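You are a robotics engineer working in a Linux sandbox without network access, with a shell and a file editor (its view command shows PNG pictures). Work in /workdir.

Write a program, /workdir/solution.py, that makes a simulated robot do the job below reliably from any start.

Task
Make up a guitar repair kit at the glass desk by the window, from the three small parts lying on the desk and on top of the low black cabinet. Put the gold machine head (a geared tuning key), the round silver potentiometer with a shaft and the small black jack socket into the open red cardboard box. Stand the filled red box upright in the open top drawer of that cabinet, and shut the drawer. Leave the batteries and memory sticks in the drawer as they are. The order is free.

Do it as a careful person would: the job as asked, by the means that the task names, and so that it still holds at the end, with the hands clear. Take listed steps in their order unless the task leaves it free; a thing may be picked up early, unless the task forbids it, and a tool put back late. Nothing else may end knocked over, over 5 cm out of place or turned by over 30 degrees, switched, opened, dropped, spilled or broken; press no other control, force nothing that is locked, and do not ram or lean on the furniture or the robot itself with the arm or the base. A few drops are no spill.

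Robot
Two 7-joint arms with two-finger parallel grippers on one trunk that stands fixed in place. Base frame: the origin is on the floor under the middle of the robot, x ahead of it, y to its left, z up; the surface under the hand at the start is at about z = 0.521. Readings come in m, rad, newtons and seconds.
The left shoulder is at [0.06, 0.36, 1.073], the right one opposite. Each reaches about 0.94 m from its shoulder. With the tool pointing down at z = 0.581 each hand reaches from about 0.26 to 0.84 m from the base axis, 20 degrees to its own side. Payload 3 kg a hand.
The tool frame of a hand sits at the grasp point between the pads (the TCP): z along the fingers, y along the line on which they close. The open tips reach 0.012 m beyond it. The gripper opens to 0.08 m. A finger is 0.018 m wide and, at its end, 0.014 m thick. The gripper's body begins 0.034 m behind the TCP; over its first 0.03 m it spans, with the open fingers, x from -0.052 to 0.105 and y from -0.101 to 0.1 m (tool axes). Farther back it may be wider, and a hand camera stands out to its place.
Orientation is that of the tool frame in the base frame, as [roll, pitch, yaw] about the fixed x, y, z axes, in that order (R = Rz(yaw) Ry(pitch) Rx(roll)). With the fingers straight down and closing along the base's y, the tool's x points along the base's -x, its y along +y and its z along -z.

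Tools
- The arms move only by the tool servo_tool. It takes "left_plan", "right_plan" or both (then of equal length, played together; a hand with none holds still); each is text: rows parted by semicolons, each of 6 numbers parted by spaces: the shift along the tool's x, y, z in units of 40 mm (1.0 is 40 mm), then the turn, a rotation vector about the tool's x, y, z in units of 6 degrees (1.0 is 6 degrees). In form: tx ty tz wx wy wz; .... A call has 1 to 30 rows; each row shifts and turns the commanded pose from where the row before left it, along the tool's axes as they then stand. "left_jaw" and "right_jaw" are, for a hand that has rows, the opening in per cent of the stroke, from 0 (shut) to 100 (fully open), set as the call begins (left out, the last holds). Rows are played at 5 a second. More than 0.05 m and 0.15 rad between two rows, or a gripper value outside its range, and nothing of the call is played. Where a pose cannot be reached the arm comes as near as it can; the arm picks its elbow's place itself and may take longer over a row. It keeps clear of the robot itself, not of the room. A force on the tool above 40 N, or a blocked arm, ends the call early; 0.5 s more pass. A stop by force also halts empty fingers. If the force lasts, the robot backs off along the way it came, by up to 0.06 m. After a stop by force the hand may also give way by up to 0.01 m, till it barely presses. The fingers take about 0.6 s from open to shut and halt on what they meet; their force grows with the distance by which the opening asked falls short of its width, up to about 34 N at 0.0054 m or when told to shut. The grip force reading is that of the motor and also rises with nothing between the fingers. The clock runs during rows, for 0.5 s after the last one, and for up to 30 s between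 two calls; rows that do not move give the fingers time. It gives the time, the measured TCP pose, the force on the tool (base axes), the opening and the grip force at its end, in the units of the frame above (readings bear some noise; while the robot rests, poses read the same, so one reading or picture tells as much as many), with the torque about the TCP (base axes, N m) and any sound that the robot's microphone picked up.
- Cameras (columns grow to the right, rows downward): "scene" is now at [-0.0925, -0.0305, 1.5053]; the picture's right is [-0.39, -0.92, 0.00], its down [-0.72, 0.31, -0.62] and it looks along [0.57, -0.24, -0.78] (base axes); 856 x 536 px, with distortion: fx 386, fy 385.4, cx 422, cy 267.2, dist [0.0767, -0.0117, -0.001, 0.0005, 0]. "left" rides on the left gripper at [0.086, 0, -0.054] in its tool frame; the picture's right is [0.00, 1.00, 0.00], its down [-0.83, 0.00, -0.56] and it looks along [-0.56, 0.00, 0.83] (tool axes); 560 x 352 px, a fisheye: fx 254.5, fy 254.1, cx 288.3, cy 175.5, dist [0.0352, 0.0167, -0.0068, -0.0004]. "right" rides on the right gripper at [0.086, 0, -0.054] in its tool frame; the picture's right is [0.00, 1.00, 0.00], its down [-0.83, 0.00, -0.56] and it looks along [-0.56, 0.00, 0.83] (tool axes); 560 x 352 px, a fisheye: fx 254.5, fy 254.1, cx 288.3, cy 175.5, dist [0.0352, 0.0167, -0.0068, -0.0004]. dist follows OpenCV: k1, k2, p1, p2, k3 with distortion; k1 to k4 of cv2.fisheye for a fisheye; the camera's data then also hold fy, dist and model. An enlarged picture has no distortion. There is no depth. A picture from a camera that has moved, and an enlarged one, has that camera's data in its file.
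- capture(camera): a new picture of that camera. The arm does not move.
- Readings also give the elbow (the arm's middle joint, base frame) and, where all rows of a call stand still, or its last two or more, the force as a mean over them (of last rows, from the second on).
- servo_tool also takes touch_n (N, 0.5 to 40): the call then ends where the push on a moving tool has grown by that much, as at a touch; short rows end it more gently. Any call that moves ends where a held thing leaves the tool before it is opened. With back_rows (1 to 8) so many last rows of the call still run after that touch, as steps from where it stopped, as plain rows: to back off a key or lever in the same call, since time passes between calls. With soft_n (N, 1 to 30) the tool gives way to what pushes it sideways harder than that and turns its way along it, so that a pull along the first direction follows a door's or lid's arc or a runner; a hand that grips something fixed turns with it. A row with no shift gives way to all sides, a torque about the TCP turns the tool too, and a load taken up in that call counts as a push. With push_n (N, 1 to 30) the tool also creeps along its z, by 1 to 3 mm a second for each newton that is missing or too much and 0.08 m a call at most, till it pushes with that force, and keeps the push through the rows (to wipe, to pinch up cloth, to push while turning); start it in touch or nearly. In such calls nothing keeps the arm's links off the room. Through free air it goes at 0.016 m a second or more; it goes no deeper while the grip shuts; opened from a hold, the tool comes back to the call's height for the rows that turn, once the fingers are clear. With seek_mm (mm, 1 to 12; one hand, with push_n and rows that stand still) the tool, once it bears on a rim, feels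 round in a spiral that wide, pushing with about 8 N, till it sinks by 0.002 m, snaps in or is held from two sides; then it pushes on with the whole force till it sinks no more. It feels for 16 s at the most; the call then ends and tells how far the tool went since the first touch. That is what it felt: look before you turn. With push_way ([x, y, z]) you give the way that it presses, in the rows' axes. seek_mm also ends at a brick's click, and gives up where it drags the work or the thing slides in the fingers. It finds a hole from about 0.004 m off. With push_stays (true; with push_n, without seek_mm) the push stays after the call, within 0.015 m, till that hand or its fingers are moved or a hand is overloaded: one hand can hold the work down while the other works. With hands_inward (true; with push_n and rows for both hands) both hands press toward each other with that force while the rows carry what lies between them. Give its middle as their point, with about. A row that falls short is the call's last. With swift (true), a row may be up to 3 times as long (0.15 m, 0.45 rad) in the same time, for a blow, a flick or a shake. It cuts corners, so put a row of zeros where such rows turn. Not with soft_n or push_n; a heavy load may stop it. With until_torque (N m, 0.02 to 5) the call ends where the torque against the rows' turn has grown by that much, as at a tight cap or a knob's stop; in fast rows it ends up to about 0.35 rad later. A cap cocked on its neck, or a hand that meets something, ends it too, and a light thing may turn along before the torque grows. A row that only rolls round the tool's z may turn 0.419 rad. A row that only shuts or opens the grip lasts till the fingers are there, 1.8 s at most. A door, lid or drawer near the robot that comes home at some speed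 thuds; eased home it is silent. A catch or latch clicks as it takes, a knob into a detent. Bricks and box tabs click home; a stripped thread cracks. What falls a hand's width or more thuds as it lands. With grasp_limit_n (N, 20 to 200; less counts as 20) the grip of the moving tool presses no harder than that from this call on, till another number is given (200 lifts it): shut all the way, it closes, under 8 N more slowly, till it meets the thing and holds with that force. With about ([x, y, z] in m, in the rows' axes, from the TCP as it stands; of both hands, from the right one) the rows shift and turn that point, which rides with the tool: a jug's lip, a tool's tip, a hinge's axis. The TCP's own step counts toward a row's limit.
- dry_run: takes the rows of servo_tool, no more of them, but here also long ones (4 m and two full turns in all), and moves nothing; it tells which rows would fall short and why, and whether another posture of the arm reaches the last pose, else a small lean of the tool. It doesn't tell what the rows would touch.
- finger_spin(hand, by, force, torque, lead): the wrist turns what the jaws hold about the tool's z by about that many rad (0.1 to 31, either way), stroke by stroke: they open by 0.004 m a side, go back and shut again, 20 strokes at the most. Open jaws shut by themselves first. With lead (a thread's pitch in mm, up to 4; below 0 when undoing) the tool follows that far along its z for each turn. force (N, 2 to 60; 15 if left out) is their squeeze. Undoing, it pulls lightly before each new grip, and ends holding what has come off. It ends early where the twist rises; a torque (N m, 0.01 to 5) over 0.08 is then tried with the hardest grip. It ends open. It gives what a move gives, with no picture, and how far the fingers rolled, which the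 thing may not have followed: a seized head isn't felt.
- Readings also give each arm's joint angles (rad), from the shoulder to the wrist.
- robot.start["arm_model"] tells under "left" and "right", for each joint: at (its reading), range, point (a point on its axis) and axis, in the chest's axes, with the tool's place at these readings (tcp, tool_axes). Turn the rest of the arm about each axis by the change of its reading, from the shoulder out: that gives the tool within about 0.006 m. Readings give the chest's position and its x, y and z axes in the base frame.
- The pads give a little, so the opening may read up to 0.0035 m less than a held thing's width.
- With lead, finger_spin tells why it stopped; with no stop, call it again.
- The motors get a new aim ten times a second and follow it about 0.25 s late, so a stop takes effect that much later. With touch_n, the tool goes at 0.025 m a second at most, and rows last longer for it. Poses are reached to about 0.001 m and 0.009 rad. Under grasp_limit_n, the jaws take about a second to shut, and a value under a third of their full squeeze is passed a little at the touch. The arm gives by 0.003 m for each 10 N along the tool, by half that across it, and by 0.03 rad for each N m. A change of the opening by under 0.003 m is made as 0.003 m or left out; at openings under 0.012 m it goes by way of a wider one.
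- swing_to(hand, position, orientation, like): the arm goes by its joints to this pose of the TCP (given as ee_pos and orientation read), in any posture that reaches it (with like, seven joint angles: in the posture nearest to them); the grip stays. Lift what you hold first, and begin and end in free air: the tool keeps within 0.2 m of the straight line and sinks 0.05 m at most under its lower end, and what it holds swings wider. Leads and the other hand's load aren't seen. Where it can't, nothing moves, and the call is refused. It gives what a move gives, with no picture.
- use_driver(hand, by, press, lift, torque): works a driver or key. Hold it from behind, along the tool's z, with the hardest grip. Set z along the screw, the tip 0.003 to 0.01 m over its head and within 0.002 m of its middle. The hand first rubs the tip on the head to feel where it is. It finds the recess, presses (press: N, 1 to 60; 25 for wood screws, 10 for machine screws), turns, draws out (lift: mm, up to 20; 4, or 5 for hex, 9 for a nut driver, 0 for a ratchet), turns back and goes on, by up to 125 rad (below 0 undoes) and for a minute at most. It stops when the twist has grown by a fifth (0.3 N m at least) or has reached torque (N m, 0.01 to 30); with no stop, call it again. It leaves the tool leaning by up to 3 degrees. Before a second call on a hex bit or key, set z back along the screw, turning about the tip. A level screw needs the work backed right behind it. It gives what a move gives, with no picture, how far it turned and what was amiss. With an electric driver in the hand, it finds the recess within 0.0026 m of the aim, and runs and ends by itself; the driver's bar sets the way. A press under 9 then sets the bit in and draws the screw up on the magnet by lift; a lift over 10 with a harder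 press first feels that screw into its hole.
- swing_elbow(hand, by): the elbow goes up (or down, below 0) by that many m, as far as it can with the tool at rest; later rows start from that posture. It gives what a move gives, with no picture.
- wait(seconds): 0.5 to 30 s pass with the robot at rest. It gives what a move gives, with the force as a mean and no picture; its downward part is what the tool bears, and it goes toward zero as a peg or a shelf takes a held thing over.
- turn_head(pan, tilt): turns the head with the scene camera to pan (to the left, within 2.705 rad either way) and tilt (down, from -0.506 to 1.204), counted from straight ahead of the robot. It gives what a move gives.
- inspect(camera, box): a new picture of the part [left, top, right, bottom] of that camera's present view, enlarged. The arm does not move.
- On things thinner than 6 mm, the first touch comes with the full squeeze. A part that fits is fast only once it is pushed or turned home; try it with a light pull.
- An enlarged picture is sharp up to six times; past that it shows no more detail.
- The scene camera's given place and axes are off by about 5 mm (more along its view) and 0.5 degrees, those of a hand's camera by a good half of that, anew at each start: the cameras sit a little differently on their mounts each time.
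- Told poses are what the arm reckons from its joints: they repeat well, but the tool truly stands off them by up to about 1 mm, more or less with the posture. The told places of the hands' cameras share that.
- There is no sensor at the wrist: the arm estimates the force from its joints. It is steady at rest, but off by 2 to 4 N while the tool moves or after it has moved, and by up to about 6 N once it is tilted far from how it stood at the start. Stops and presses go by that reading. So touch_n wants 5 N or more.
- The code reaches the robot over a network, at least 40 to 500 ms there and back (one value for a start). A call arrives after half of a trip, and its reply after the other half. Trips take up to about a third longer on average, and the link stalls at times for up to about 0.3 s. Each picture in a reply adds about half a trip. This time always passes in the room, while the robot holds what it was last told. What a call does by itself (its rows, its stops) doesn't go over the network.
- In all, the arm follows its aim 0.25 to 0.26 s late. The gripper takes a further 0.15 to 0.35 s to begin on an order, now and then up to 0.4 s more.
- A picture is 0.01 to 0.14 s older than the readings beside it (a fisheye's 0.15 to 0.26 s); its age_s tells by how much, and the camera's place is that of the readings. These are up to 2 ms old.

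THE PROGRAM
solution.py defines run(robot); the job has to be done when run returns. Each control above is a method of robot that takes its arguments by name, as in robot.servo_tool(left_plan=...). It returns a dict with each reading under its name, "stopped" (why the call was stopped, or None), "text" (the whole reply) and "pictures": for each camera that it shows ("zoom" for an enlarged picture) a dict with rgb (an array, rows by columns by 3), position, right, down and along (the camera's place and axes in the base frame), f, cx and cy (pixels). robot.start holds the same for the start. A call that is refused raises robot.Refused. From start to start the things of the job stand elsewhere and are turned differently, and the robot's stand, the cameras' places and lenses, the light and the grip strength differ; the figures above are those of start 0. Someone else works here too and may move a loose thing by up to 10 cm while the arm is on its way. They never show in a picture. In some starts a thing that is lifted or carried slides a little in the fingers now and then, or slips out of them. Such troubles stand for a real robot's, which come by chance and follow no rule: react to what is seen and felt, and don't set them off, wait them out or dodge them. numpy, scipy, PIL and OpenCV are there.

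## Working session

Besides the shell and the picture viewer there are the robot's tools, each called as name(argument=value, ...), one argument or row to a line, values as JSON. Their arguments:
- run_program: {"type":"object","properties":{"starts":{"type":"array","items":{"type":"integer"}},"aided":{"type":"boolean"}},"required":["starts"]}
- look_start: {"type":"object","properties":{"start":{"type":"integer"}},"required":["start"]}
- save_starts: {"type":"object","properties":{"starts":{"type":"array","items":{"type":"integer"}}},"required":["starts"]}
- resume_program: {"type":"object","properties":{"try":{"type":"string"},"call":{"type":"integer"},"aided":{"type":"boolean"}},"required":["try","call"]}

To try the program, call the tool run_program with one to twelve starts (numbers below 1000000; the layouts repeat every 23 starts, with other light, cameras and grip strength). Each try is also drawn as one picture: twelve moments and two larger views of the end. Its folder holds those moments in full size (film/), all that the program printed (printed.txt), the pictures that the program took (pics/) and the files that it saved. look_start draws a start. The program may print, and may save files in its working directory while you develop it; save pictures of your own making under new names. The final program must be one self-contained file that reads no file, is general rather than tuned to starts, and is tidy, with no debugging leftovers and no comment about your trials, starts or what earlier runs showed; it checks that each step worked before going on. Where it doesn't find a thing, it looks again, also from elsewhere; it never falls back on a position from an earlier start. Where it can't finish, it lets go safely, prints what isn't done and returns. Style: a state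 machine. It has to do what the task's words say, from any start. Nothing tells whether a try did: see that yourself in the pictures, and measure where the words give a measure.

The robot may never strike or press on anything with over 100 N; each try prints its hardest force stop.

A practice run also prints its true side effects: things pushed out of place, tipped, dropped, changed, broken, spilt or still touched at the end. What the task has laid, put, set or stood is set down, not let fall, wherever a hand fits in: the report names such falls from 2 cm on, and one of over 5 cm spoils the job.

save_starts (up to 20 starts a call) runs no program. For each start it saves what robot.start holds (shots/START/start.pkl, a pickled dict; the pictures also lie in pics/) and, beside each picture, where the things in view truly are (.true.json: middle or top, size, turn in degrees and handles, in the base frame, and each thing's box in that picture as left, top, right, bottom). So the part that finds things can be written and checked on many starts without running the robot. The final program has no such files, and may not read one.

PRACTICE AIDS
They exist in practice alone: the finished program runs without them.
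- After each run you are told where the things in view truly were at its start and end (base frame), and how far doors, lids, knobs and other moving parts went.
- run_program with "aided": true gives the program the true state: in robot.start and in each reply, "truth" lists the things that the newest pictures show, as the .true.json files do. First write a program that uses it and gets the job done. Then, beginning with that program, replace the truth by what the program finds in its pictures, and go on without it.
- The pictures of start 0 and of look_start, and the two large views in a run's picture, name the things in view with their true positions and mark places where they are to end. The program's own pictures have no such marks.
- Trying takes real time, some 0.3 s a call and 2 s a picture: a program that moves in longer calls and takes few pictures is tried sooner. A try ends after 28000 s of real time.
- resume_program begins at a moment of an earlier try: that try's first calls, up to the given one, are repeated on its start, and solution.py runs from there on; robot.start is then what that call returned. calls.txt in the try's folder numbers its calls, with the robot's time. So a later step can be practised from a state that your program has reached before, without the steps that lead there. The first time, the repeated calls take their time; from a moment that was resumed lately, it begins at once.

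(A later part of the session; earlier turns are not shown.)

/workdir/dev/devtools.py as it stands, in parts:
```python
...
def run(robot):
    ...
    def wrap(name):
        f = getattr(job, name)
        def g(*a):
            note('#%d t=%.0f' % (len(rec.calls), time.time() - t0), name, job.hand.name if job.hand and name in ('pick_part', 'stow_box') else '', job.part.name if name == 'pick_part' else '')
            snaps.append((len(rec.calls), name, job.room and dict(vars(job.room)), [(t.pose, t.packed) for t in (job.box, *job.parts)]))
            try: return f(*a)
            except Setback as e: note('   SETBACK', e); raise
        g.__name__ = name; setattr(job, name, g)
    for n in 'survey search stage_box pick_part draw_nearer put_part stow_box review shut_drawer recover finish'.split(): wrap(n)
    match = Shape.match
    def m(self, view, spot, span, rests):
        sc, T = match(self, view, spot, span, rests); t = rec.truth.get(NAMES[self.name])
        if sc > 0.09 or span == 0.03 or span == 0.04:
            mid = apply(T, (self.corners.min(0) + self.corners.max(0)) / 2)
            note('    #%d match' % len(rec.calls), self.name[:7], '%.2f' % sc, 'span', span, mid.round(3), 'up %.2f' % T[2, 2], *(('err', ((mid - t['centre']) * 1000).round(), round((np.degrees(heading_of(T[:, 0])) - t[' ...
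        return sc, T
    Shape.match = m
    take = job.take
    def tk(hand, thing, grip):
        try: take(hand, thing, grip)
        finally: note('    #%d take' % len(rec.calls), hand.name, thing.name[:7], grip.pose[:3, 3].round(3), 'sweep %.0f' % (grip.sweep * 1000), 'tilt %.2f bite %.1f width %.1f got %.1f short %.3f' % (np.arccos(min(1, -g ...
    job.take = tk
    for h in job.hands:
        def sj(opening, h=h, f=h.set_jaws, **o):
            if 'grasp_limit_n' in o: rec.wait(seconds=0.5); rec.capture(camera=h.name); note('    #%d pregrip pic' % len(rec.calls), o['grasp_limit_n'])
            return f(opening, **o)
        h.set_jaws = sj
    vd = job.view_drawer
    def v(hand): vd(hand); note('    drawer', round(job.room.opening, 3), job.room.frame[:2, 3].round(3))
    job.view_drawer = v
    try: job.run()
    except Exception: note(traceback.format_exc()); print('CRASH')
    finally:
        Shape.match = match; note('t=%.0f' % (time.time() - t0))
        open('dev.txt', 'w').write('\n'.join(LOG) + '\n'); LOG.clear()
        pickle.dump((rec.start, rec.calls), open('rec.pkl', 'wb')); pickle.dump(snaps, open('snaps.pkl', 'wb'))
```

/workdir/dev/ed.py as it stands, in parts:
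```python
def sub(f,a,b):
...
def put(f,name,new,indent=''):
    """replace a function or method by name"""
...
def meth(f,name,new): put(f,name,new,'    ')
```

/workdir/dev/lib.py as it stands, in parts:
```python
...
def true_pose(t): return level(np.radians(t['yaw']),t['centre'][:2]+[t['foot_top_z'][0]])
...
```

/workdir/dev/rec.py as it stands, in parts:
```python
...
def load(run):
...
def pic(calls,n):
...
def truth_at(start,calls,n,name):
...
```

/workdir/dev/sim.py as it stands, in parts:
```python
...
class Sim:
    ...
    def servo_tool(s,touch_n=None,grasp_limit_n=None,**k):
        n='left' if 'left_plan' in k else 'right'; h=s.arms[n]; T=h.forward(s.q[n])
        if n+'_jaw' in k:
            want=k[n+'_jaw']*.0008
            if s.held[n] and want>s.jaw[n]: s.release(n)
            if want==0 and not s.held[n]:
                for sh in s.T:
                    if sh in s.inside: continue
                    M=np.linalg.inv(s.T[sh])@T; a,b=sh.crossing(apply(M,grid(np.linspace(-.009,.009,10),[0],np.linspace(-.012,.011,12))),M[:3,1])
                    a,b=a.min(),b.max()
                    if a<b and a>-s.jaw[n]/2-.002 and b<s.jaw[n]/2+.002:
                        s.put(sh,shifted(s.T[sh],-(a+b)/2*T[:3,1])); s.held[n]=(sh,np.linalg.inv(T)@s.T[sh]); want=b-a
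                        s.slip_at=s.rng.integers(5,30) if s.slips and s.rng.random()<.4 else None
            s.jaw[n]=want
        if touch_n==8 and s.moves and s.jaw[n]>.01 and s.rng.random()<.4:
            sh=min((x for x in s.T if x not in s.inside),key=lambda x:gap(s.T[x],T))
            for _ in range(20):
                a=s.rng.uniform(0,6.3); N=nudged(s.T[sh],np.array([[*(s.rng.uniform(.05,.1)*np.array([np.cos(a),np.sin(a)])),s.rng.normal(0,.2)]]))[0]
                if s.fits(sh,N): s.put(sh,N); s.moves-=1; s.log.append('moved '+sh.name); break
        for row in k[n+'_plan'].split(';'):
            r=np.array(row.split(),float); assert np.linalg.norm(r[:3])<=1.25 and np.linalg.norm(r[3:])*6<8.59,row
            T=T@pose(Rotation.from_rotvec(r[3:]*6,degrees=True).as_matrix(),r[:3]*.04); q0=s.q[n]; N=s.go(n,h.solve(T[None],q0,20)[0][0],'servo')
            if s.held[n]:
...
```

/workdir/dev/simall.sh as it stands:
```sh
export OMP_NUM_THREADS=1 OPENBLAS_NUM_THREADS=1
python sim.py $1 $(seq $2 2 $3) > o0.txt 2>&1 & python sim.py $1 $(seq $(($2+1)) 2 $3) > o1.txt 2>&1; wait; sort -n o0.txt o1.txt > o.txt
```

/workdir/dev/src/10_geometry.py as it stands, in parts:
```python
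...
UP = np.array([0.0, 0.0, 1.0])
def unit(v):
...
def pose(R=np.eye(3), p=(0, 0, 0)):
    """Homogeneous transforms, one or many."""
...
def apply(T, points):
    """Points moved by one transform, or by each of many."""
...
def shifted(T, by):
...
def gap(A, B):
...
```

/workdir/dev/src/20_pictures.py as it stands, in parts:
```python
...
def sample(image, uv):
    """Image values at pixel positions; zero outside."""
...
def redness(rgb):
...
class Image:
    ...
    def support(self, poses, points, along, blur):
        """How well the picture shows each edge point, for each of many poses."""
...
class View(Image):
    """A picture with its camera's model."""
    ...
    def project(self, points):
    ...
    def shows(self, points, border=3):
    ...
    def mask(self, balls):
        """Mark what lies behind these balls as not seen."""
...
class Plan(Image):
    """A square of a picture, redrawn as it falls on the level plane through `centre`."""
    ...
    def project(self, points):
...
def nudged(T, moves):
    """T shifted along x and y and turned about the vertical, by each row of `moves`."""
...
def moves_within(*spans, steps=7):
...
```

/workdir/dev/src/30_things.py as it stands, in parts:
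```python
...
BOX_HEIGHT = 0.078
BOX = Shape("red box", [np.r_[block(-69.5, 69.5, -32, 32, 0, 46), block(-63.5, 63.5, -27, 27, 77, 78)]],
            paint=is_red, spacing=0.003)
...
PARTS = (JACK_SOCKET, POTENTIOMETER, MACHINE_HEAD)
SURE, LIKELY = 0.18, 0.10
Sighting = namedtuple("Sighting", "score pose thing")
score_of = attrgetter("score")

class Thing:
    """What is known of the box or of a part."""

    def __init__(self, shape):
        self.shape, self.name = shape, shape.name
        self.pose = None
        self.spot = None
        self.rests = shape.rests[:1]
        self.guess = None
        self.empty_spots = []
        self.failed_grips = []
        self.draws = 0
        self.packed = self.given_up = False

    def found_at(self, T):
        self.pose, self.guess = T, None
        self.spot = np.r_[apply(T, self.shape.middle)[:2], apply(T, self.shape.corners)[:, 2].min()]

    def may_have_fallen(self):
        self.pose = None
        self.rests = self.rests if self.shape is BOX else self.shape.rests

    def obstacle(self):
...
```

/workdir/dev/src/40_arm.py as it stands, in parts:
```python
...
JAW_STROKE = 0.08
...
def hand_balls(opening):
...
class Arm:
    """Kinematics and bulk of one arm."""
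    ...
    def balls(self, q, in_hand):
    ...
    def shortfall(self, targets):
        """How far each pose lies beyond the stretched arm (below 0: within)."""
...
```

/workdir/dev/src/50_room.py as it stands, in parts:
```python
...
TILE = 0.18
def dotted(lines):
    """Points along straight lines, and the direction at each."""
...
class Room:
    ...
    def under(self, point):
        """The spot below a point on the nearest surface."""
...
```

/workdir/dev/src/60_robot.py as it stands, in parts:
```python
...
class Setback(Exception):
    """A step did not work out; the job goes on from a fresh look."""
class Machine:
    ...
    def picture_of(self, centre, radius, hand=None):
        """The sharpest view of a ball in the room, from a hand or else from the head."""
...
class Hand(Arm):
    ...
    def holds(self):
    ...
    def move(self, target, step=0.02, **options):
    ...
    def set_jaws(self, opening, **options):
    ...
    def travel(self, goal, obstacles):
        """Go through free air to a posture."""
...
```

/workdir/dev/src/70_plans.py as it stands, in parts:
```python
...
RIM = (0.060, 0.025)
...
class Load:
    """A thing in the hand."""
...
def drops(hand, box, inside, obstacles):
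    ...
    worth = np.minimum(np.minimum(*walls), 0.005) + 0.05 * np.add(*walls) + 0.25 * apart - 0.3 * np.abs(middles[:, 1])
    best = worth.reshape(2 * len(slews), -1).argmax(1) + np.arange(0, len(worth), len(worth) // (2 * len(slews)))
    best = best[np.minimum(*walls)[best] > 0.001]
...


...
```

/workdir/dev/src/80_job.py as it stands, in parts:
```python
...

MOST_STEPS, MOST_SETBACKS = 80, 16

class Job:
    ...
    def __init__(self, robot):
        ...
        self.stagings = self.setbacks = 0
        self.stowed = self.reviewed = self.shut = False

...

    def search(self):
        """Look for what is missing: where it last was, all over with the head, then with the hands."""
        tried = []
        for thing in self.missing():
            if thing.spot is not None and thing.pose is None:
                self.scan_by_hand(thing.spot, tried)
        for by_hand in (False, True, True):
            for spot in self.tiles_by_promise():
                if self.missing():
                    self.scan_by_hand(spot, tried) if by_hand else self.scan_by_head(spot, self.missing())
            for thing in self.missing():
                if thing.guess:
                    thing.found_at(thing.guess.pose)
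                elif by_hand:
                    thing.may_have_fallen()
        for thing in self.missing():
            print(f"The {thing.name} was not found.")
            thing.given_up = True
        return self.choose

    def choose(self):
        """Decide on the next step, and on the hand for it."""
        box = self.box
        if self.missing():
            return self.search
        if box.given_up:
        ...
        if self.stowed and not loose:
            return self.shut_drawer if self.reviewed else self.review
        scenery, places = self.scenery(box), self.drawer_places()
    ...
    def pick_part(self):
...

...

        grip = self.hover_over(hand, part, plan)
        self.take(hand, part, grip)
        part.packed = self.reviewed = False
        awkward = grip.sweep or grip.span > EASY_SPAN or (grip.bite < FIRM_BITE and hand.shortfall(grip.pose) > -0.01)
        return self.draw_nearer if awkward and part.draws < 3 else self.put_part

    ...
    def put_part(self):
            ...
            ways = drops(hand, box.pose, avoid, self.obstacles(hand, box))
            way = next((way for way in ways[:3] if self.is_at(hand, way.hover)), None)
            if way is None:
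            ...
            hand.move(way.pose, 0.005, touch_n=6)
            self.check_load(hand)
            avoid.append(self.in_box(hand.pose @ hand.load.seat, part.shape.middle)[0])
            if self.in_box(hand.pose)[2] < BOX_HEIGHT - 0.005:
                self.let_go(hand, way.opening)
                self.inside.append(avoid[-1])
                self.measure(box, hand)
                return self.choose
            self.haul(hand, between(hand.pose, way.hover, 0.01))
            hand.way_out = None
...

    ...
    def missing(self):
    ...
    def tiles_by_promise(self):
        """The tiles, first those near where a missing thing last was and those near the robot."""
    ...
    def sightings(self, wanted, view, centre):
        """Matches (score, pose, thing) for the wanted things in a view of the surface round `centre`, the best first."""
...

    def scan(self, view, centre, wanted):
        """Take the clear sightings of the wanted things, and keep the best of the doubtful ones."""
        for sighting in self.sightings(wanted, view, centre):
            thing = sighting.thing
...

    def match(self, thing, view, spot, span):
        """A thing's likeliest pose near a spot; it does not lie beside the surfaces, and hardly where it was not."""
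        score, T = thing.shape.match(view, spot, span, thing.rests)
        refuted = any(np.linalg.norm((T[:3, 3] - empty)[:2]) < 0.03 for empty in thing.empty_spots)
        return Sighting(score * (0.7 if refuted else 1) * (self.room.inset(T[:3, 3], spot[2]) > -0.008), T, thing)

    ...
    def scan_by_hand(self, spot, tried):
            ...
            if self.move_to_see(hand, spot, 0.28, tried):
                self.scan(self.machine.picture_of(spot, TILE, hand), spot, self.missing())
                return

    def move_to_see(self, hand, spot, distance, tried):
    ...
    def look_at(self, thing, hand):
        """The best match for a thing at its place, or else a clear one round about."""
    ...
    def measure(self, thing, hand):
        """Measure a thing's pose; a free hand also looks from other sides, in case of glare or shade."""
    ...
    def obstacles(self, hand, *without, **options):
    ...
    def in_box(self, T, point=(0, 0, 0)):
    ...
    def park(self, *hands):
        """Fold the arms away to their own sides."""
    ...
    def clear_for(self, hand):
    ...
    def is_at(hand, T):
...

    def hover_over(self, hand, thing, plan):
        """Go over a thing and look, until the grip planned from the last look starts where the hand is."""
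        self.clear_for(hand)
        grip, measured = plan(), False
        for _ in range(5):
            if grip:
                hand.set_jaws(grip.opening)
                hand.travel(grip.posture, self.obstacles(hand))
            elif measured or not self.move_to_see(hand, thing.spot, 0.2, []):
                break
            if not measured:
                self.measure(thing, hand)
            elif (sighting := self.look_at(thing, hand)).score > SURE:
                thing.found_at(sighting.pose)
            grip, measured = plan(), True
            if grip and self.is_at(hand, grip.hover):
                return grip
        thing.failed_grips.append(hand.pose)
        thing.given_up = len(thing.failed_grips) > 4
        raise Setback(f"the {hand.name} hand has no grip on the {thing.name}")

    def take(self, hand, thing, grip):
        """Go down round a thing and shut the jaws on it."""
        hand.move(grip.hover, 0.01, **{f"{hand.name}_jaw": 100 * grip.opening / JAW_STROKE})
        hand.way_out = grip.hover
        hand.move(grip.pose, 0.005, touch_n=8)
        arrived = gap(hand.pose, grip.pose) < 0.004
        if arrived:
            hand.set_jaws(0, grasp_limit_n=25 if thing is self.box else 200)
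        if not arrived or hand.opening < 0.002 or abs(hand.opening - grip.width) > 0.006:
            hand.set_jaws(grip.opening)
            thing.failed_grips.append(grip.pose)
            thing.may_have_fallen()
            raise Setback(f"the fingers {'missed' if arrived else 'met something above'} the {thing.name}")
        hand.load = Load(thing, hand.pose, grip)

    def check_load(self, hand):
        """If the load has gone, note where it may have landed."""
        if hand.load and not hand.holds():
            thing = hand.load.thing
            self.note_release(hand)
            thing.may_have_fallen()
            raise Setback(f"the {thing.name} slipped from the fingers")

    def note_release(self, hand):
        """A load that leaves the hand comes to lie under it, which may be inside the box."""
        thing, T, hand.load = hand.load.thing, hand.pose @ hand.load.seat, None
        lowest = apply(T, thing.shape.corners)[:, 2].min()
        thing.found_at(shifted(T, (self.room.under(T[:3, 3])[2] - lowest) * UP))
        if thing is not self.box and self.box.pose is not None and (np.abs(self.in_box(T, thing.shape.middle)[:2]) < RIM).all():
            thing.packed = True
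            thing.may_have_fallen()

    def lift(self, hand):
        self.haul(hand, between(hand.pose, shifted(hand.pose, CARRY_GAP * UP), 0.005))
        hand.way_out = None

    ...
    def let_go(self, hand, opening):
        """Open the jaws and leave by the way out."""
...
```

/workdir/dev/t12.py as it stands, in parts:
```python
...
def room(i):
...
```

```bash
cd /workdir/runs; cut -c1-170 011_start19/dev.txt | grep -v "truth\|pregrip" | sed -n 1,75p; grep -A14 "slipped" 011_start20/dev.txt | cut -c1-170;  grep -B8 "slipped" 011_start20/dev.txt | cut -c1-170
```

```text
#0 t=0 survey  
#0 t=8 search  
    #10 match jack so 0.21 span 0.028 [0.907 0.324 0.758] up 1.00 err [-14.   2.  -0.] -1
    #10 match potenti 0.10 span 0.028 [0.889 0.316 0.765] up 1.00 err [-82. -38.  -0.] 13
    #10 match potenti 0.22 span 0.028 [0.954 0.355 0.765] up 1.00 err [-17.   1.  -0.] 3
    #10 match jack so 0.10 span 0.028 [0.898 0.318 0.758] up 1.00 err [-23.  -4.  -0.] -1
    #10 match potenti 0.11 span 0.028 [0.889 0.316 0.765] up 1.00 err [-82. -38.  -0.] 12
    #11 match red box 0.19 span 0.07 [0.814 0.099 0.789] up 1.00 err [-11.   4.  -0.] 0
    #15 match machine 0.22 span 0.028 [ 0.854 -0.309  0.708] up 1.00 err [-12.  10.  -0.] 1
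#15 t=50 stage_box  
    #23 match red box 0.31 span 0.04 [0.821 0.095 0.789] up 1.00 err [-4.  0. -0.] -2
    #28 take left red box [0.812 0.107 0.801] sweep 0 tilt 0.00 bite 10.0 width 64.0 got 65.1 short -0.010
   #31 servo_tool stopped in row 10 (left hand): the force on the tool changed by as much as was asked; the  [] [0.7404, 0.1128, 0.8008] 0.0651
    #35 match red box 0.30 span 0.04 [0.74  0.098 0.789] up 1.00 err [0. 2. 0.] 1
#35 t=87 pick_part left jack socket
    #40 match jack so 0.36 span 0.03 [0.922 0.324 0.758] up 1.00 err [ 1.  2. -0.] 0
    #45 take left jack so [0.915 0.319 0.767] sweep 0 tilt 0.50 bite 7.0 width 17.4 got 17.5 short -0.007
#45 t=107 put_part  
    #49 match red box 0.25 span 0.04 [0.74  0.095 0.789] up 1.00 err [-0. -1.  0.] 0
    #55 match red box 0.22 span 0.04 [0.74  0.095 0.789] up 1.00 err [-0. -1.  0.] 0
#55 t=134 pick_part left potentiometer
    #61 match potenti 0.27 span 0.03 [0.973 0.356 0.765] up 1.00 err [ 2.  2. -0.] 0
    #66 take left potenti [0.953 0.375 0.78 ] sweep -24 tilt 0.80 bite 2.5 width 5.2 got 4.6 short -0.002
#66 t=160 draw_nearer  
   #68 servo_tool stopped in row 4 (left hand): the force on the tool changed by as much as was asked; the c [] [0.8824, 0.3767, 0.7803] 0.0046
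#70 t=173 pick_part left potentiometer
    #75 match potenti 0.33 span 0.03 [0.897 0.381 0.765] up 1.00 err [ 2.  2. -0.] 0
    #80 take left potenti [0.889 0.382 0.783] sweep 0 tilt 0.25 bite 4.2 width 5.3 got 4.9 short -0.017
#80 t=196 put_part  
    #85 match red box 0.27 span 0.04 [0.737 0.096 0.789] up 1.00 err [-3. -0.  0.] 0
    #91 match red box 0.27 span 0.04 [0.738 0.095 0.789] up 1.00 err [-2. -1.  0.] 0
#91 t=227 stow_box right 
    #105 match red box 0.23 span 0.04 [0.737 0.097 0.789] up 1.00 err [-3.  1.  0.] 2
    #110 take right red box [0.737 0.097 0.807] sweep 0 tilt 0.20 bite 10.0 width 64.0 got 64.5 short -0.006
   #114 servo_tool stopped in row 9 (right hand): the force on the tool changed by as much as was asked; the  [] [0.6619, -0.2326, 0.5784] 0.0645
    #118 match red box 0.22 span 0.04 [ 0.662 -0.233  0.56 ] up 1.00 err [ 2. -1.  0.] 0
    drawer 0.302 [ 0.813 -0.236]
#123 t=290 pick_part right machine head
    #128 match machine 0.35 span 0.03 [ 0.866 -0.318  0.708] up 1.00 err [ 0.  1. -0.] -4
    #133 take right machine [ 0.869 -0.33   0.724] sweep 0 tilt 0.25 bite 7.0 width 5.2 got 5.1 short -0.022
#133 t=310 put_part  
    #137 match red box 0.25 span 0.04 [ 0.662 -0.228  0.56 ] up 1.00 err [2. 4. 0.] 1
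   #139 servo_tool stopped in row 18 (right hand): the force on the tool changed by as much as was asked; the [] [0.6724, -0.2226, 0.5854] 0.0051
    #143 match red box 0.23 span 0.04 [ 0.658 -0.231  0.56 ] up 1.00 err [-2.  1.  0.] 0
#143 t=329 review  
    #148 match potenti 0.15 span 0.028 [0.682 0.313 0.76 ] up -0.65 err [  3. 546. 221.] -50
    #148 match potenti 0.15 span 0.028 [0.682 0.313 0.76 ] up -0.65 err [  3. 546. 221.] -50
    #148 match jack so 0.21 span 0.028 [ 0.859 -0.014  0.759] up 0.00 err [215. 214. 227.] 89
    #148 match potenti 0.10 span 0.028 [ 0.853 -0.007  0.761] up 0.00 err [174. 226. 222.] 16
    #148 match potenti 0.15 span 0.028 [0.719 0.104 0.761] up 0.00 err [ 40. 337. 222.] 27
    #148 match jack so 0.18 span 0.028 [0.718 0.054 0.759] up 0.00 err [ 74. 282. 227.] -83
    #148 match potenti 0.13 span 0.028 [0.706 0.057 0.763] up 0.00 err [ 27. 290. 224.] 22
    #151 match potenti 0.10 span 0.028 [0.775 0.422 0.76 ] up -0.65 err [ 96. 655. 221.] -25
    #153 match potenti 0.17 span 0.028 [ 1.174 -0.009  0.759] up -0.59 err [495. 224. 220.] -73
    #153 match potenti 0.12 span 0.028 [ 1.199 -0.013  0.759] up -0.59 err [520. 220. 220.] -74
    #153 match potenti 0.13 span 0.028 [0.921 0.101 0.76 ] up -0.65 err [242. 334. 221.] -43
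#160 t=545 pick_part right jack socket
    #168 match jack so 0.07 span 0.03 [ 0.883 -0.013  0.766] up 0.00 err [239. 215. 234.] -4
    #169 match jack so 0.20 span 0.028 [0.906 0.026 0.759] up 0.00 err [262. 254. 227.] -76
    #169 match jack so 0.14 span 0.028 [0.886 0.086 0.759] up 0.00 err [242. 314. 227.] -65
   SETBACK the right hand has no grip on the jack socket
#169 t=566 recover  
#169 t=567 stage_box  
    #174 match red box 0.12 span 0.04 [ 0.646 -0.228  0.56 ] up 1.00 err [-14.   4.   0.] 1
    #180 match red box 0.23 span 0.04 [ 0.662 -0.232  0.56 ] up 1.00 err [2. 0. 0.] 0
    #184 match red box 0.13 span 0.04 [ 0.658 -0.233  0.56 ] up 1.00 err [-2. -1.  0.] 1
    #185 match red box 0.13 span 0.07 [ 0.658 -0.232  0.56 ] up 1.00 err [-2. -0.  0.] 1
    #189 match red box 0.11 span 0.04 [ 0.654 -0.232  0.56 ] up 1.00 err [-6. -0.  0.] 1
    #194 match red box 0.15 span 0.04 [ 0.661 -0.233  0.56 ] up 1.00 err [ 1. -1.  0.] 1
    #195 match red box 0.15 span 0.07 [ 0.661 -0.232  0.56 ] up 1.00 err [ 1. -0.  0.] 1
    #199 match red box 0.12 span 0.04 [ 0.654 -0.232  0.56 ] up 1.00 err [-6. -0.  0.] 0
   SETBACK the right hand has no grip on the red box
#200 t=610 recover  
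#200 t=611 stage_box  
    #204 match red box 0.13 span 0.04 [ 0.658 -0.233  0.56 ] up 1.00 err [-2. -1.  0.] 1
   SETBACK the machine head slipped from the fingers
#117 t=314 recover  
#117 t=314 search  
    #121 match machine 0.26 span 0.028 [ 0.817 -0.2    0.768] up 1.00 err [ 2.  1. -0.] 3
#121 t=323 pick_part right machine head
    #125 match machine 0.35 span 0.03 [ 0.817 -0.201  0.768] up 1.00 err [ 2.  0. -0.] -1
    #129 pregrip pic 200
    #130 take right machine [ 0.826 -0.195  0.786] sweep 0 tilt 0.00 bite 7.0 width 4.8 got 5.0 short -0.018
#130 t=350 put_part  
      truth spare ma [0.816, -0.201, 0.782] -54.0 0 
      truth spare ma [0.648, 0.006, 0.874] 12.0 0 
    #134 match red box 0.28 span 0.04 [0.648 0.018 0.789] up 1.00 err [3. 1. 0.] 0
      truth spare ma [0.648, 0.007, 0.798] 12.0 0 
   #136 servo_tool stopped in row 17 (right hand): the force on the tool changed by as much as was asked; the [] [0.6482, 0.0185, 0.8148] 0.005
      truth spare ma [0.652, 0.002, 0.789] 19.0 8 
#105 t=283 pick_part right machine head
    #110 match machine 0.34 span 0.03 [ 0.838 -0.342  0.708] up 1.00 err [ 2.  1. -0.] -1
    #114 pregrip pic 200
    #115 take right machine [ 0.848 -0.338  0.726] sweep 0 tilt 0.00 bite 7.0 width 4.8 got 5.0 short -0.004
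#115 t=308 put_part  
      truth spare ma [0.837, -0.342, 0.721] -72.0 0 
      truth spare ma [0.815, -0.201, 0.768] -54.0 0 
   #117 servo_tool stopped in row 12 (right hand): the held thing left the tool; the commanded pose is now th [] [0.808, -0.1757, 0.8044] 0.0
   SETBACK the machine head slipped from the fingers
```

```bash
cd /workdir/dev; A=""; for s in 5 7 16 18 19 20; do n=$(grep "pregrip pic 25" ../runs/011_start$s/dev.txt | sed 's/.*#\([0-9]*\) .*/\1/' | head -2| paste -sd,); A="$A 011_start$s:$n"; done; echo $A; python rec.py 3 400 $A
```

```text
011_start5:115 011_start7:48,139 011_start16:327,391 011_start18:114,155 011_start19:27,109 011_start20:25,148
```

View /workdir/pics/m.png

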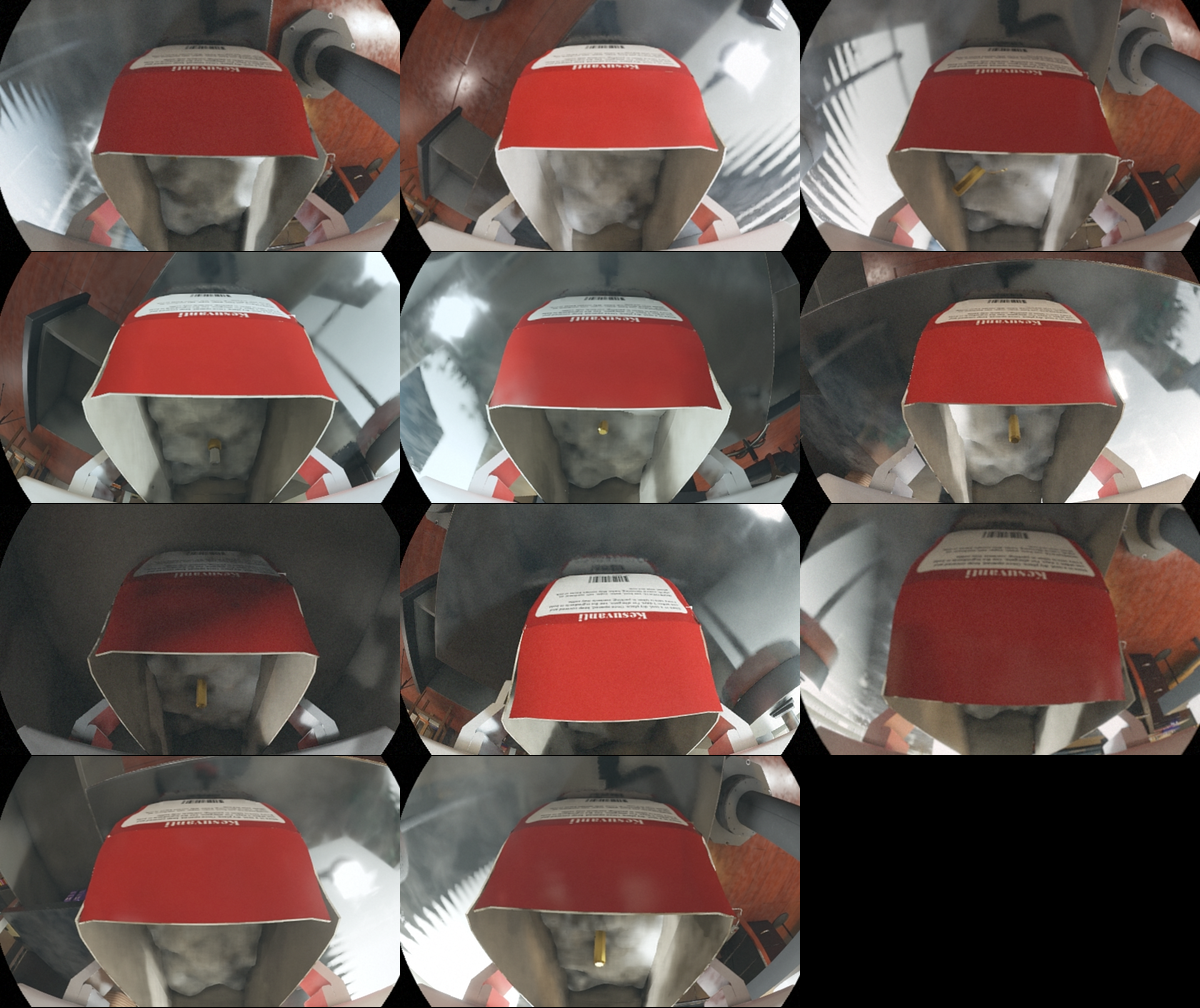

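```bash
cd /workdir/dev; export OMP_NUM_THREADS=1 OPENBLAS_NUM_THREADS=1; python - <<'E'
from ed import *
sub('30_things.py','''SURE, LIKELY = 0.18, 0.10
''','''SURE, LIKELY = 0.18, 0.10
''')
s=open('src/30_things.py').read()
s=s.replace('''class Thing:
''','''def box_contrast(view, T):
    """How much redder the box's upper walls look than its mouth, if it stands at pose T; None if no wall shows."""
    eye = apply(np.linalg.inv(T), view.eye)
    shown = ((unit(eye - BOX.skin) * BOX.normals).sum(1) > 0.15) & (BOX.skin[:, 2] > 0.046) & view.shows(apply(T, BOX.skin))
    walls, mouth = (BOX.skin[shown & side] for side in (BOX.normals[:, 2] < 0.5, BOX.normals[:, 2] > 0.9))
    if min(len(walls), len(mouth)) < 10:
        return None
    red = np.float32(redness(np.float32(view.rgb)))
    return float(sample(red, view.project(apply(T, walls))).mean() - sample(red, view.project(apply(T, mouth))).mean())


class Thing:
''')
open('src/30_things.py','w').write(s)
E
cat > t28.py <<'E'
from rec import *
import re
for s in (5,7,16,18,19,20):
    run=f'011_start{s}'; st,c=load(run)
    for n in map(int,re.findall(r'#(\d+) pregrip pic 25',open(f'/workdir/runs/{run}/dev.txt').read())):
        v=View(pic(c,n)); T=true_pose(truth_at(st,c,n,'tea box'))
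        print(s,n,[ (lambda x:x and round(x,2))(box_contrast(v,T@pose(p=d))) for d in ([0,0,0],[.005,.005,0],[-.005,-.005,0],[0,.015,0],[0,.03,0],[.03,0,0],[-.03,0,0])])
E
python t28.py
```

```text
5 115 [0.79, 0.84, 0.39, 0.75, 0.57, 0.29, None]
7 48 [0.51, 0.75, 0.27, 0.3, 0.26, 0.29, None]
7 139 [0.69, 0.31, 0.79, 0.59, 0.34, None, 0.29]
16 327 [0.68, 0.28, 0.78, 0.57, 0.36, None, 0.26]
16 391 [0.65, 0.83, 0.24, 0.51, 0.36, 0.29, None]
18 114 [0.58, 0.75, 0.24, 0.46, 0.29, 0.29, None]
18 155 [0.24, 0.03, 0.56, 0.22, 0.12, None, 0.29]
18 219 [0.48, 0.72, 0.2, 0.3, 0.25, 0.29, None]
19 27 [0.65, 0.26, 0.66, 0.5, 0.36, -0.39, 0.71]
19 109 [0.66, 0.8, 0.36, 0.68, 0.77, 0.71, None]
19 224 [-0.16, -0.16, -0.0, -0.1, -0.1, -0.37, 0.57]
19 288 [0.54, 0.18, 0.66, 0.47, 0.38, None, 0.71]
20 25 [0.45, 0.8, 0.21, 0.34, 0.2, 0.43, None]
20 148 [0.46, 0.16, 0.82, 0.4, 0.29, None, 0.43]
```

```bash
cd /workdir/dev; export OMP_NUM_THREADS=1 OPENBLAS_NUM_THREADS=1; python - <<'E'
from ed import *
put('30_things.py','box_contrast','''
def box_contrast(view, T):
    """How much redder the box's upper walls look than its mouth, if it stands about at pose T; 1 if no wall faces the view."""
    eye = apply(np.linalg.inv(T), view.eye)
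    shown = ((unit(eye - BOX.skin) * BOX.normals).sum(1) > 0.35) & (BOX.skin[:, 2] > 0.046) & view.shows(apply(T, BOX.skin))
    walls, mouth = (BOX.skin[shown & side] for side in (BOX.normals[:, 2] < 0.5, BOX.normals[:, 2] > 0.9))
    if min(len(walls), len(mouth)) < 15:
        return 1.0
    red, poses = np.float32(redness(np.float32(view.rgb))), nudged(T, moves_within(0.006, 0.006, 0, steps=3))
    return float(np.subtract(*(sample(red, view.project(apply(poses, side))).mean(1) for side in (walls, mouth))).max())
''')
E
python t28.py | cut -c1-60; grep -B4 -A3 "#224" ../runs/011_start19/dev.txt | cut -c1-160
```

```text
5 115 [0.86, 0.84, 0.84, 0.79, 0.8, 0.43, 1.0]
7 48 [0.81, 0.8, 0.81, 0.71, 0.6, 0.56, 1.0]
7 139 [0.8, 0.74, 0.79, 0.66, 0.49, 1.0, 0.43]
16 327 [0.84, 0.75, 0.78, 0.71, 0.59, 1.0, 0.43]
16 391 [0.83, 0.83, 0.79, 0.77, 0.62, 0.43, 1.0]
18 114 [0.79, 0.75, 0.69, 0.71, 0.55, 0.43, 1.0]
18 155 [0.63, 0.49, 0.69, 0.59, 0.42, 1.0, 0.43]
18 219 [0.82, 0.82, 0.7, 0.67, 0.62, 0.43, 1.0]
19 27 [0.8, 0.61, 0.88, 0.62, 0.4, -0.17, 1.0]
19 109 [0.47, 1.0, 0.3, 0.35, 1.0, 1.0, 1.0]
19 224 [1.0, 1.0, 1.0, 1.0, 1.0, -0.18, 1.0]
19 288 [1.0, -0.09, 1.0, 1.0, 1.0, 1.0, 1.0]
20 25 [0.81, 0.87, 0.67, 0.8, 0.66, 0.57, 1.0]
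20 148 [0.9, 0.67, 0.88, 0.78, 0.68, 1.0, 0.53]
    #210 match red box 0.24 span 0.04 [ 0.66  -0.231  0.56 ] up 1.00 err [0. 1. 0.] 1
    #214 match red box 0.25 span 0.04 [ 0.664 -0.233  0.56 ] up 1.00 err [ 4. -1.  0.] 0
    #219 match red box 0.12 span 0.04 [ 0.658 -0.233  0.56 ] up 1.00 err [-2. -1.  0.] 1
    #220 match red box 0.12 span 0.07 [ 0.658 -0.233  0.56 ] up 1.00 err [-2. -1.  0.] 1
    #224 pregrip pic 25
    #225 take right red box [ 0.679 -0.233  0.578] sweep 0 tilt 0.20 bite 10.0 width 64.0 got 64.5 short -0.072
      truth spare ma [0.664, -0.226, 0.568] -56.0 6 
      truth tea box [0.66, -0.233, 0.573] -1.0 0 
```

```bash
cd /workdir/dev; export OMP_NUM_THREADS=1 OPENBLAS_NUM_THREADS=1; cat > t28.py <<'E'
from rec import *
import re
def rim_support(view,T):
    plan=Plan(view,apply(T,[0,0,BOX_HEIGHT]),.1,.0008)
    P,A=dotted([([x,-.027,BOX_HEIGHT],[x,.027,BOX_HEIGHT]) for x in (-.0635,.0635)]+[([-.0635,y,BOX_HEIGHT],[.0635,y,BOX_HEIGHT]) for y in (-.027,.027)])
    seen=sample(np.float32(plan.valid),plan.project(apply(T,P)))>.9
    poses=nudged(T,moves_within(.008,.008,.06,steps=9))
    s=(plan.support(poses,P[seen],A[seen],1.2)-plan.support(poses,P[seen],A[seen],7)).mean(1)
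    return seen.sum(),round(float(s.max()),2)
for s in (5,7,16,18,19,20):
    run=f'011_start{s}'; st,c=load(run)
    for n in map(int,re.findall(r'#(\d+) pregrip pic 25',open(f'/workdir/runs/{run}/dev.txt').read())):
        r=c[n-2][2]; balls=np.vstack([Arm(h,st).balls(np.array(r[h+'_joint angles']),hand_balls(.08)) for h in ('left','right')])
        v=View(pic(c,n)).mask(balls); T=true_pose(truth_at(st,c,n,'tea box'))
        sc,M=BOX.match(v,T[:3,3],.012,BOX.rests[:1])
        print(s,n,round(sc,2),((M-T)[:2,3]*1e3).round(),rim_support(v,T),[rim_support(v,T@pose(p=d))[1] for d in ([0,.025,0],[0,.08,0],[.03,0,0],[-.03,0,0],[.08,0,0],[-.08,0,0])])
E
python t28.py
```

```text
Traceback (most recent call last):
  File "/workdir/dev/t28.py", line 16, in <module>
    print(s,n,round(sc,2),((M-T)[:2,3]*1e3).round(),rim_support(v,T),[rim_support(v,T@pose(p=d))[1] for d in ([0,.025,0],[0,.08,0],[.03,0,0],[-.03,0,0],[.08,0,0],[-.08,0,0])])
                                                    ~~~~~~~~~~~^^^^^
  File "/workdir/dev/t28.py", line 5, in rim_support
    P,A=dotted([([x,-.027,BOX_HEIGHT],[x,.027,BOX_HEIGHT]) for x in (-.0635,.0635)]+[([-.0635,y,BOX_HEIGHT],[.0635,y,BOX_HEIGHT]) for y in (-.027,.027)])
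        ~~~~~~^^^^^^^^^^^^^^^^^^^^^^^^^^^^^^^^^^^^^^^^^^^^^^^^^^^^^^^^^^^^^^^^^^^^^^^^^^^^^^^^^^^^^^^^^^^^^^^^^^^^^^^^^^^^^^^^^^^^^^^^^^^^^^^^^^^^^^^^^^^
  File "/workdir/dev/src/50_room.py", line 20, in dotted
    runs = [np.linspace(a, b, round(np.linalg.norm(b - a) / 0.008)) for a, b in lines]
                                                   ~~^~~
TypeError: unsupported operand type(s) for -: 'list' and 'list'
```

```bash
cd /workdir/dev; export OMP_NUM_THREADS=1 OPENBLAS_NUM_THREADS=1; sed -i 's/P,A=dotted(\(.*\))$/P,A=dotted(np.array(\1))/' t28.py; python t28.py
```

```text
Traceback (most recent call last):
  File "/workdir/dev/t28.py", line 16, in <module>
    print(s,n,round(sc,2),((M-T)[:2,3]*1e3).round(),rim_support(v,T),[rim_support(v,T@pose(p=d))[1] for d in ([0,.025,0],[0,.08,0],[.03,0,0],[-.03,0,0],[.08,0,0],[-.08,0,0])])
                                                                      ~~~~~~~~~~~^^^^^^^^^^^^^^^
  File "/workdir/dev/t28.py", line 8, in rim_support
    s=(plan.support(poses,P[seen],A[seen],1.2)-plan.support(poses,P[seen],A[seen],7)).mean(1)
       ~~~~~~~~~~~~^^^^^^^^^^^^^^^^^^^^^^^^^^^
  File "/workdir/dev/src/20_pictures.py", line 58, in support
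    return (sample(smooth(self.edges, blur), uv) * wanted).sum(-1)
            ~~~~~~^^^^^^^^^^^^^^^^^^^^^^^^^^^^^^
  File "/workdir/dev/src/20_pictures.py", line 5, in sample
    flat = np.clip(uv, -9, 9999).astype(np.float32).reshape(-1, uv.shape[-2], 2)
ValueError: cannot reshape array of size 0 into shape (0,2)
```

```bash
cd /workdir/dev; export OMP_NUM_THREADS=1 OPENBLAS_NUM_THREADS=1; sed -i 's/^    poses=nudged(T,moves/    if not seen.any(): return 0,0\n&/' t28.py; python t28.py
```

```text
5 115 0.22 [2. 2.] (np.int64(16), 0.16) [0.07, 0.13, 0.11, 0.1, 0, 0.08]
7 48 0.23 [ 4. -5.] (np.int64(18), 0.2) [0.1, 0.11, 0.19, 0.15, 0, 0.06]
7 139 0.15 [3. 3.] (np.int64(17), 0.15) [0.09, 0.16, 0.1, 0.12, 0.05, 0]
16 327 0.26 [2. 0.] (np.int64(19), 0.14) [0.07, 0.02, 0.09, 0.09, 0.06, 0]
16 391 0.22 [-3. -2.] (np.int64(17), 0.17) [0.12, 0.06, 0.12, 0.14, 0, 0.08]
18 114 0.29 [4. 2.] (np.int64(19), 0.2) [0.07, 0.04, 0.17, 0.16, 0, 0.08]
18 155 0.16 [-5.  1.] (np.int64(18), 0.15) [0.07, 0.02, 0.12, 0.13, 0.08, 0]
18 219 0.33 [-3. -5.] (np.int64(19), 0.17) [0.12, 0.07, 0.16, 0.15, 0, 0.09]
19 27 0.21 [-4.  0.] (np.int64(10), 0.13) [0.06, 0.06, 0.07, 0.07, 0.05, 0]
19 109 0.14 [ 7. 11.] (np.int64(28), 0.18) [0.04, 0.08, 0.19, 0.12, 0.19, 0.06]
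19 224 0.11 [-16.  16.] (np.int64(23), 0.09) [0.08, 0.04, 0.08, 0.1, 0.06, 0.08]
19 288 0.13 [ 7. 13.] (np.int64(26), 0.09) [0.03, 0.03, 0.06, 0.1, 0.06, 0.11]
20 25 0.19 [4. 4.] (np.int64(18), 0.16) [0.1, 0.07, 0.16, 0.14, 0, 0.07]
20 148 0.18 [2. 5.] (np.int64(18), 0.15) [0.07, 0.07, 0.1, 0.19, 0.08, 0]
```

```bash
cd /workdir/dev; export OMP_NUM_THREADS=1 OPENBLAS_NUM_THREADS=1; python - <<'E'
from ed import *
put('30_things.py','box_contrast','')
sub('30_things.py',"self.packed = self.given_up = False","self.packed = self.fell_at_box = self.given_up = False")
sub('30_things.py',"        self.pose, self.guess = T, None\n","        self.pose, self.guess = T, None\n")
sub('80_job.py',"self.stowed = self.reviewed = self.shut = False","self.stowed = self.shut = False")
sub('80_job.py',"return self.shut_drawer if self.reviewed else self.review","return self.shut_drawer")
sub('80_job.py',"        part.packed = self.reviewed = False\n","        part.fell_at_box = False\n")
meth('80_job.py','review','')
meth('80_job.py','search','''
    def search(self):
        """Look for what is missing: where it last was, all over with the head, then with the hands."""
        tried = []
        for thing in self.missing():
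            for _ in range(3 if thing.fell_at_box else 1):
                if thing.spot is not None and thing.pose is None:
                    self.scan_by_hand(thing.spot, tried)
        for by_hand in (False, True, True):
            for spot in self.tiles_by_promise():
                if self.missing():
                    self.scan_by_hand(spot, tried) if by_hand else self.scan_by_head(spot)
            for thing in self.missing():
                if thing.fell_at_box:
                    print(f"The {thing.name} fell at the box's mouth and lies nowhere outside it.")
                    thing.packed = True
                elif thing.guess and len(thing.empty_spots) < MOST_FALSE_LEADS:
                    thing.found_at(thing.guess.pose)
                elif by_hand:
                    thing.may_have_fallen()
        for thing in self.missing():
            print(f"The {thing.name} was not found.")
            thing.given_up = True
        return self.choose
''')
sub('80_job.py',"MOST_STEPS, MOST_SETBACKS = 80, 16","MOST_STEPS, MOST_SETBACKS, MOST_FALSE_LEADS = 100, 20, 6")
meth('80_job.py','scan_by_head','''
    def scan_by_head(self, spot):
        self.park(*self.hands)
        self.scan(self.machine.picture_of(spot, TILE), spot)
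''')
sub('80_job.py',"self.scan(self.machine.picture_of(spot, TILE, hand), spot, self.missing())","self.scan(self.machine.picture_of(spot, TILE, hand), spot)")
sub('80_job.py','''    def scan(self, view, centre, wanted):
        """Take the clear sightings of the wanted things, and keep the best of the doubtful ones."""
        for sighting in self.sightings(wanted, view, centre):''','''    def scan(self, view, centre):
        """Take the clear sightings of what is missing, and keep the best of the doubtful ones."""
        for sighting in self.sightings(self.missing(), view, centre):''')
sub('80_job.py','''        refuted = any(np.linalg.norm((T[:3, 3] - empty)[:2]) < 0.03 for empty in thing.empty_spots)
        return Sighting(score * (0.7 if refuted else 1) *''','''        refuted = sum(np.linalg.norm((T[:3, 3] - empty)[:2]) < 0.03 for empty in thing.empty_spots)
        return Sighting(score * 0.7 ** refuted *''')
meth('80_job.py','hover_over','''
    def hover_over(self, hand, thing, plan):
        """Go over a thing and look, until the grip planned from the last good look starts where the hand is."""
        self.clear_for(hand)
        grip = plan()
        if grip:
            self.approach(hand, grip)
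        if grip or self.move_to_see(hand, thing.spot, 0.2, []):
            self.measure(thing, hand)
            for _ in range(3):
                grip, spot = plan(), thing.spot
                if grip is None:
                    break
                if self.is_at(hand, grip.hover):
                    return grip
                self.approach(hand, grip)
                sighting = self.look_at(thing, hand)
                if sighting.score > SURE:
                    thing.found_at(sighting.pose)
                hover, down = shifted(np.array([grip.hover, grip.pose]), thing.spot - spot)
                if gap(down, grip.pose) < 0.007 and hand.shortfall(down) < 0:
                    return replace(grip, hover=hover, pose=down)
        thing.failed_grips.append(hand.pose)
        thing.given_up = len(thing.failed_grips) > 4
        raise Setback(f"the {hand.name} hand has no grip on the {thing.name}")

    def approach(self, hand, grip):
        hand.set_jaws(grip.opening)
        hand.travel(grip.posture, self.obstacles(hand))
''')
meth('80_job.py','take','''
    def take(self, hand, thing, grip):
        """Go down round a thing and shut the jaws; on the box only so far at first that a miss can't tip it."""
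        hand.move(grip.hover, 0.01, **{f"{hand.name}_jaw": 100 * grip.opening / JAW_STROKE})
        hand.way_out = grip.hover
        hand.move(grip.pose, 0.005, touch_n=8)
        if gap(hand.pose, grip.pose) > 0.004:
            self.let_be(hand, thing, grip, "met something above")
        for opening, force in ((grip.width - 0.011, 25), (0, 25)) if thing is self.box else ((0, 200),):
            hand.set_jaws(opening, grasp_limit_n=force)
            if hand.opening < 0.002:
                thing.empty_spots.append(thing.spot)
            if hand.opening < 0.002 or abs(hand.opening - grip.width) > 0.006:
                self.let_be(hand, thing, grip, "missed")
        hand.load = Load(thing, hand.pose, grip)

    @staticmethod
    def let_be(hand, thing, grip, why):
        hand.set_jaws(grip.opening)
        thing.failed_grips.append(grip.pose)
        thing.may_have_fallen()
        raise Setback(f"the fingers {why} the {thing.name}")
''')
meth('80_job.py','check_load','''
    def check_load(self, hand):
        """If the load has gone, note where it may have landed."""
        if hand.load and not hand.holds():
            thing = hand.load.thing
            if thing is not self.box and self.box.pose is not None:
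                x, y, z = np.abs(self.in_box(hand.pose @ hand.load.seat, thing.shape.middle))
                thing.fell_at_box = x < RIM[0] + 0.03 and y < RIM[1] + 0.03
            self.note_release(hand)
            thing.may_have_fallen()
            raise Setback(f"the {thing.name} slipped from the fingers")
''')
meth('80_job.py','note_release','''
    def note_release(self, hand):
        """A load that leaves the hand comes to lie under it; one let go below the box's rim is packed."""
        thing, T, hand.load = hand.load.thing, hand.pose @ hand.load.seat, None
        lowest = apply(T, thing.shape.corners)[:, 2].min()
        thing.found_at(shifted(T, (self.room.under(T[:3, 3])[2] - lowest) * UP))
        if thing is not self.box and self.box.pose is not None:
            middle = self.in_box(T, thing.shape.middle)
            if (np.abs(middle) < (*RIM, BOX_HEIGHT)).all():
                self.inside.append(middle[0])
                thing.packed, thing.pose = True, None
''')
sub('80_job.py','''            avoid.append(self.in_box(hand.pose @ hand.load.seat, part.shape.middle)[0])
            if self.in_box(hand.pose)[2] < BOX_HEIGHT - 0.005:
                self.let_go(hand, way.opening)
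                self.inside.append(avoid[-1])
                self.measure(box, hand)
                return self.choose
''','''            x, _, z = self.in_box(hand.pose @ hand.load.seat, part.shape.middle)
            if max(z, self.in_box(hand.pose)[2]) < BOX_HEIGHT - 0.005:
                self.let_go(hand, way.opening)
                self.measure(box, hand)
                return self.choose
            avoid.append(x)
''')
sub('80_job.py',"next((way for way in ways[:3] if self.is_at(hand, way.hover)), None)","next((way for way in ways if self.is_at(hand, way.hover)), None)")
sub('70_plans.py','''    best = worth.reshape(2 * len(slews), -1)''','''    worth += 0.002 * (np.linalg.norm(((box @ places)[:, :2, 3] - hand.pose[:2, 3]), axis=1) < 0.015)
    best = worth.reshape(2 * len(slews), -1)''')
s=open('sim.py').read().replace(' review shut',' shut'); open('sim.py','w').write(s)
s=open('devtools.py').read().replace(' review shut',' shut')
i=s.index('    for h in job.hands:\n        def sj'); j=s.index('    vd = job.view_drawer'); open('devtools.py','w').write(s[:i]+s[j:])
s=open('sim.py').read().replace("if want==0 and not s.held[n]:","if want<s.jaw[n]-.004 and not s.held[n]:").replace("if a<b and a>-s.jaw[n]/2-.002","if b-a>want and a>-s.jaw[n]/2-.002").replace("            s.jaw[n]=want\n","            if not s.held[n] or want>0: s.jaw[n]=want\n")
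open('sim.py','w').write(s)
E
sed -n '/def hover_over/,/def approach/p' src/80_job.py >/dev/null; bash simall.sh 2 0 59; grep -c " ok " o.txt; grep "FAIL\|hit\|ram\|\['[a-z_]*:" o.txt | cut -c1-480
```

```text
53
8 ok 13s STAGE:l pick:lj pick:lj pick:lp pick:rm stow:r stow:r ['moved jack socket', 'moved red box'] ['hit21(servo -11 #81)'] 
9 ok 32s pick:lj pick:lp pick:lp pick:lp STAGE:l pick:rm pick:lp stow:r ['slip potentiometer', 'fall 56']  ['pick_part: the left hand has no grip on the potentiometer']
12 FAIL 21s pick:lj pick:lp pick:lp pick:rm draw pick:rm pick:lp stow:r ['moved potentiometer', 'moved potentiometer', 'slip red box', 'fall 19'] ['floor'] ['The red box was not found.', 'Not done: the box is not in the drawer; the drawer is not shut.']
13 ok 18s pick:lj pick:lp pick:lp pick:rm draw pick:rm stow:r stow:r ['slip potentiometer', 'fall 66', 'moved red box'] ['hit21(servo -12 #76)'] 
16 FAIL 27s pick:lj pick:lp pick:lm stow:l ['slip machine head', 'fall 74'] ['floor'] ['The machine head was not found.', 'Not done: the machine head is not known to be in the box.']
17 FAIL 19s pick:lj pick:lj pick:lp pick:rm stow:r ['moved jack socket', 'slip red box', 'fall 206']  ['choose: there is no place for the box that the hands can work at', 'Not done: the box is not in the drawer; the drawer is not shut.']
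19 FAIL 47s STAGE:l pick:lj pick:lj pick:lp STAGE:l STAGE:l STAGE:l STAGE:l STAGE:l STAGE:l STAGE:l STAGE:l STAGE:l STAGE:l STAGE:l STAGE:l STAGE:l STAGE:l STAGE:l STAGE:l STAGE:l STAGE:l STAGE:l STAGE:l STAGE:l STAGE:l STAGE:l STAGE:l STAGE:l STAGE:l STAGE:l STAGE:l STAGE:l STAGE:l STAGE:l STAGE:l STAGE:l STAGE:l STAGE:l STAGE:l STAGE:l STAGE:l STAGE:l STAGE:l STAGE:l ['moved jack socket', 'moved jack socket']  ['Not done: the jack socket is not known to be in the box; the m
28 FAIL 27s STAGE:r pick:lj pick:lp pick:rm pick:rm stow:r stow:r ['moved machine head', 'slip machine head', 'fall 102', 'moved red box'] ['floor'] ['The machine head was not found.', 'Not done: the machine head is not known to be in the box.']
32 FAIL 23s pick:lj pick:lp pick:lp pick:rm pick:rm stow:r ['moved potentiometer', 'moved machine head', 'slip machine head', 'fall 96'] ['floor'] ['The machine head was not found.', 'Not done: the machine head is not known to be in the box.']
34 ok 21s STAGE:l pick:lj pick:lp pick:lp pick:rm pick:rm stow:r stow:r ['slip potentiometer', 'fall 20', 'moved machine head', 'moved red box'] ['hit23(servo -10 #97)'] 
37 ok 20s STAGE:r STAGE:r pick:lj pick:lp pick:lp pick:rm draw pick:rm stow:r ['moved red box', 'moved red box', 'slip potentiometer', 'fall 104'] ['hit22(servo -10 #12)'] 
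39 FAIL 22s pick:lp STAGE:l pick:lm stow:l   ['The jack socket was not found.', 'Not done: the jack socket is not known to be in the box.']
49 ok 26s pick:lj pick:lp pick:lp pick:lp pick:lp pick:rm stow:r ['moved potentiometer']  ['put_part: the left hand was held up with the potentiometer']
```

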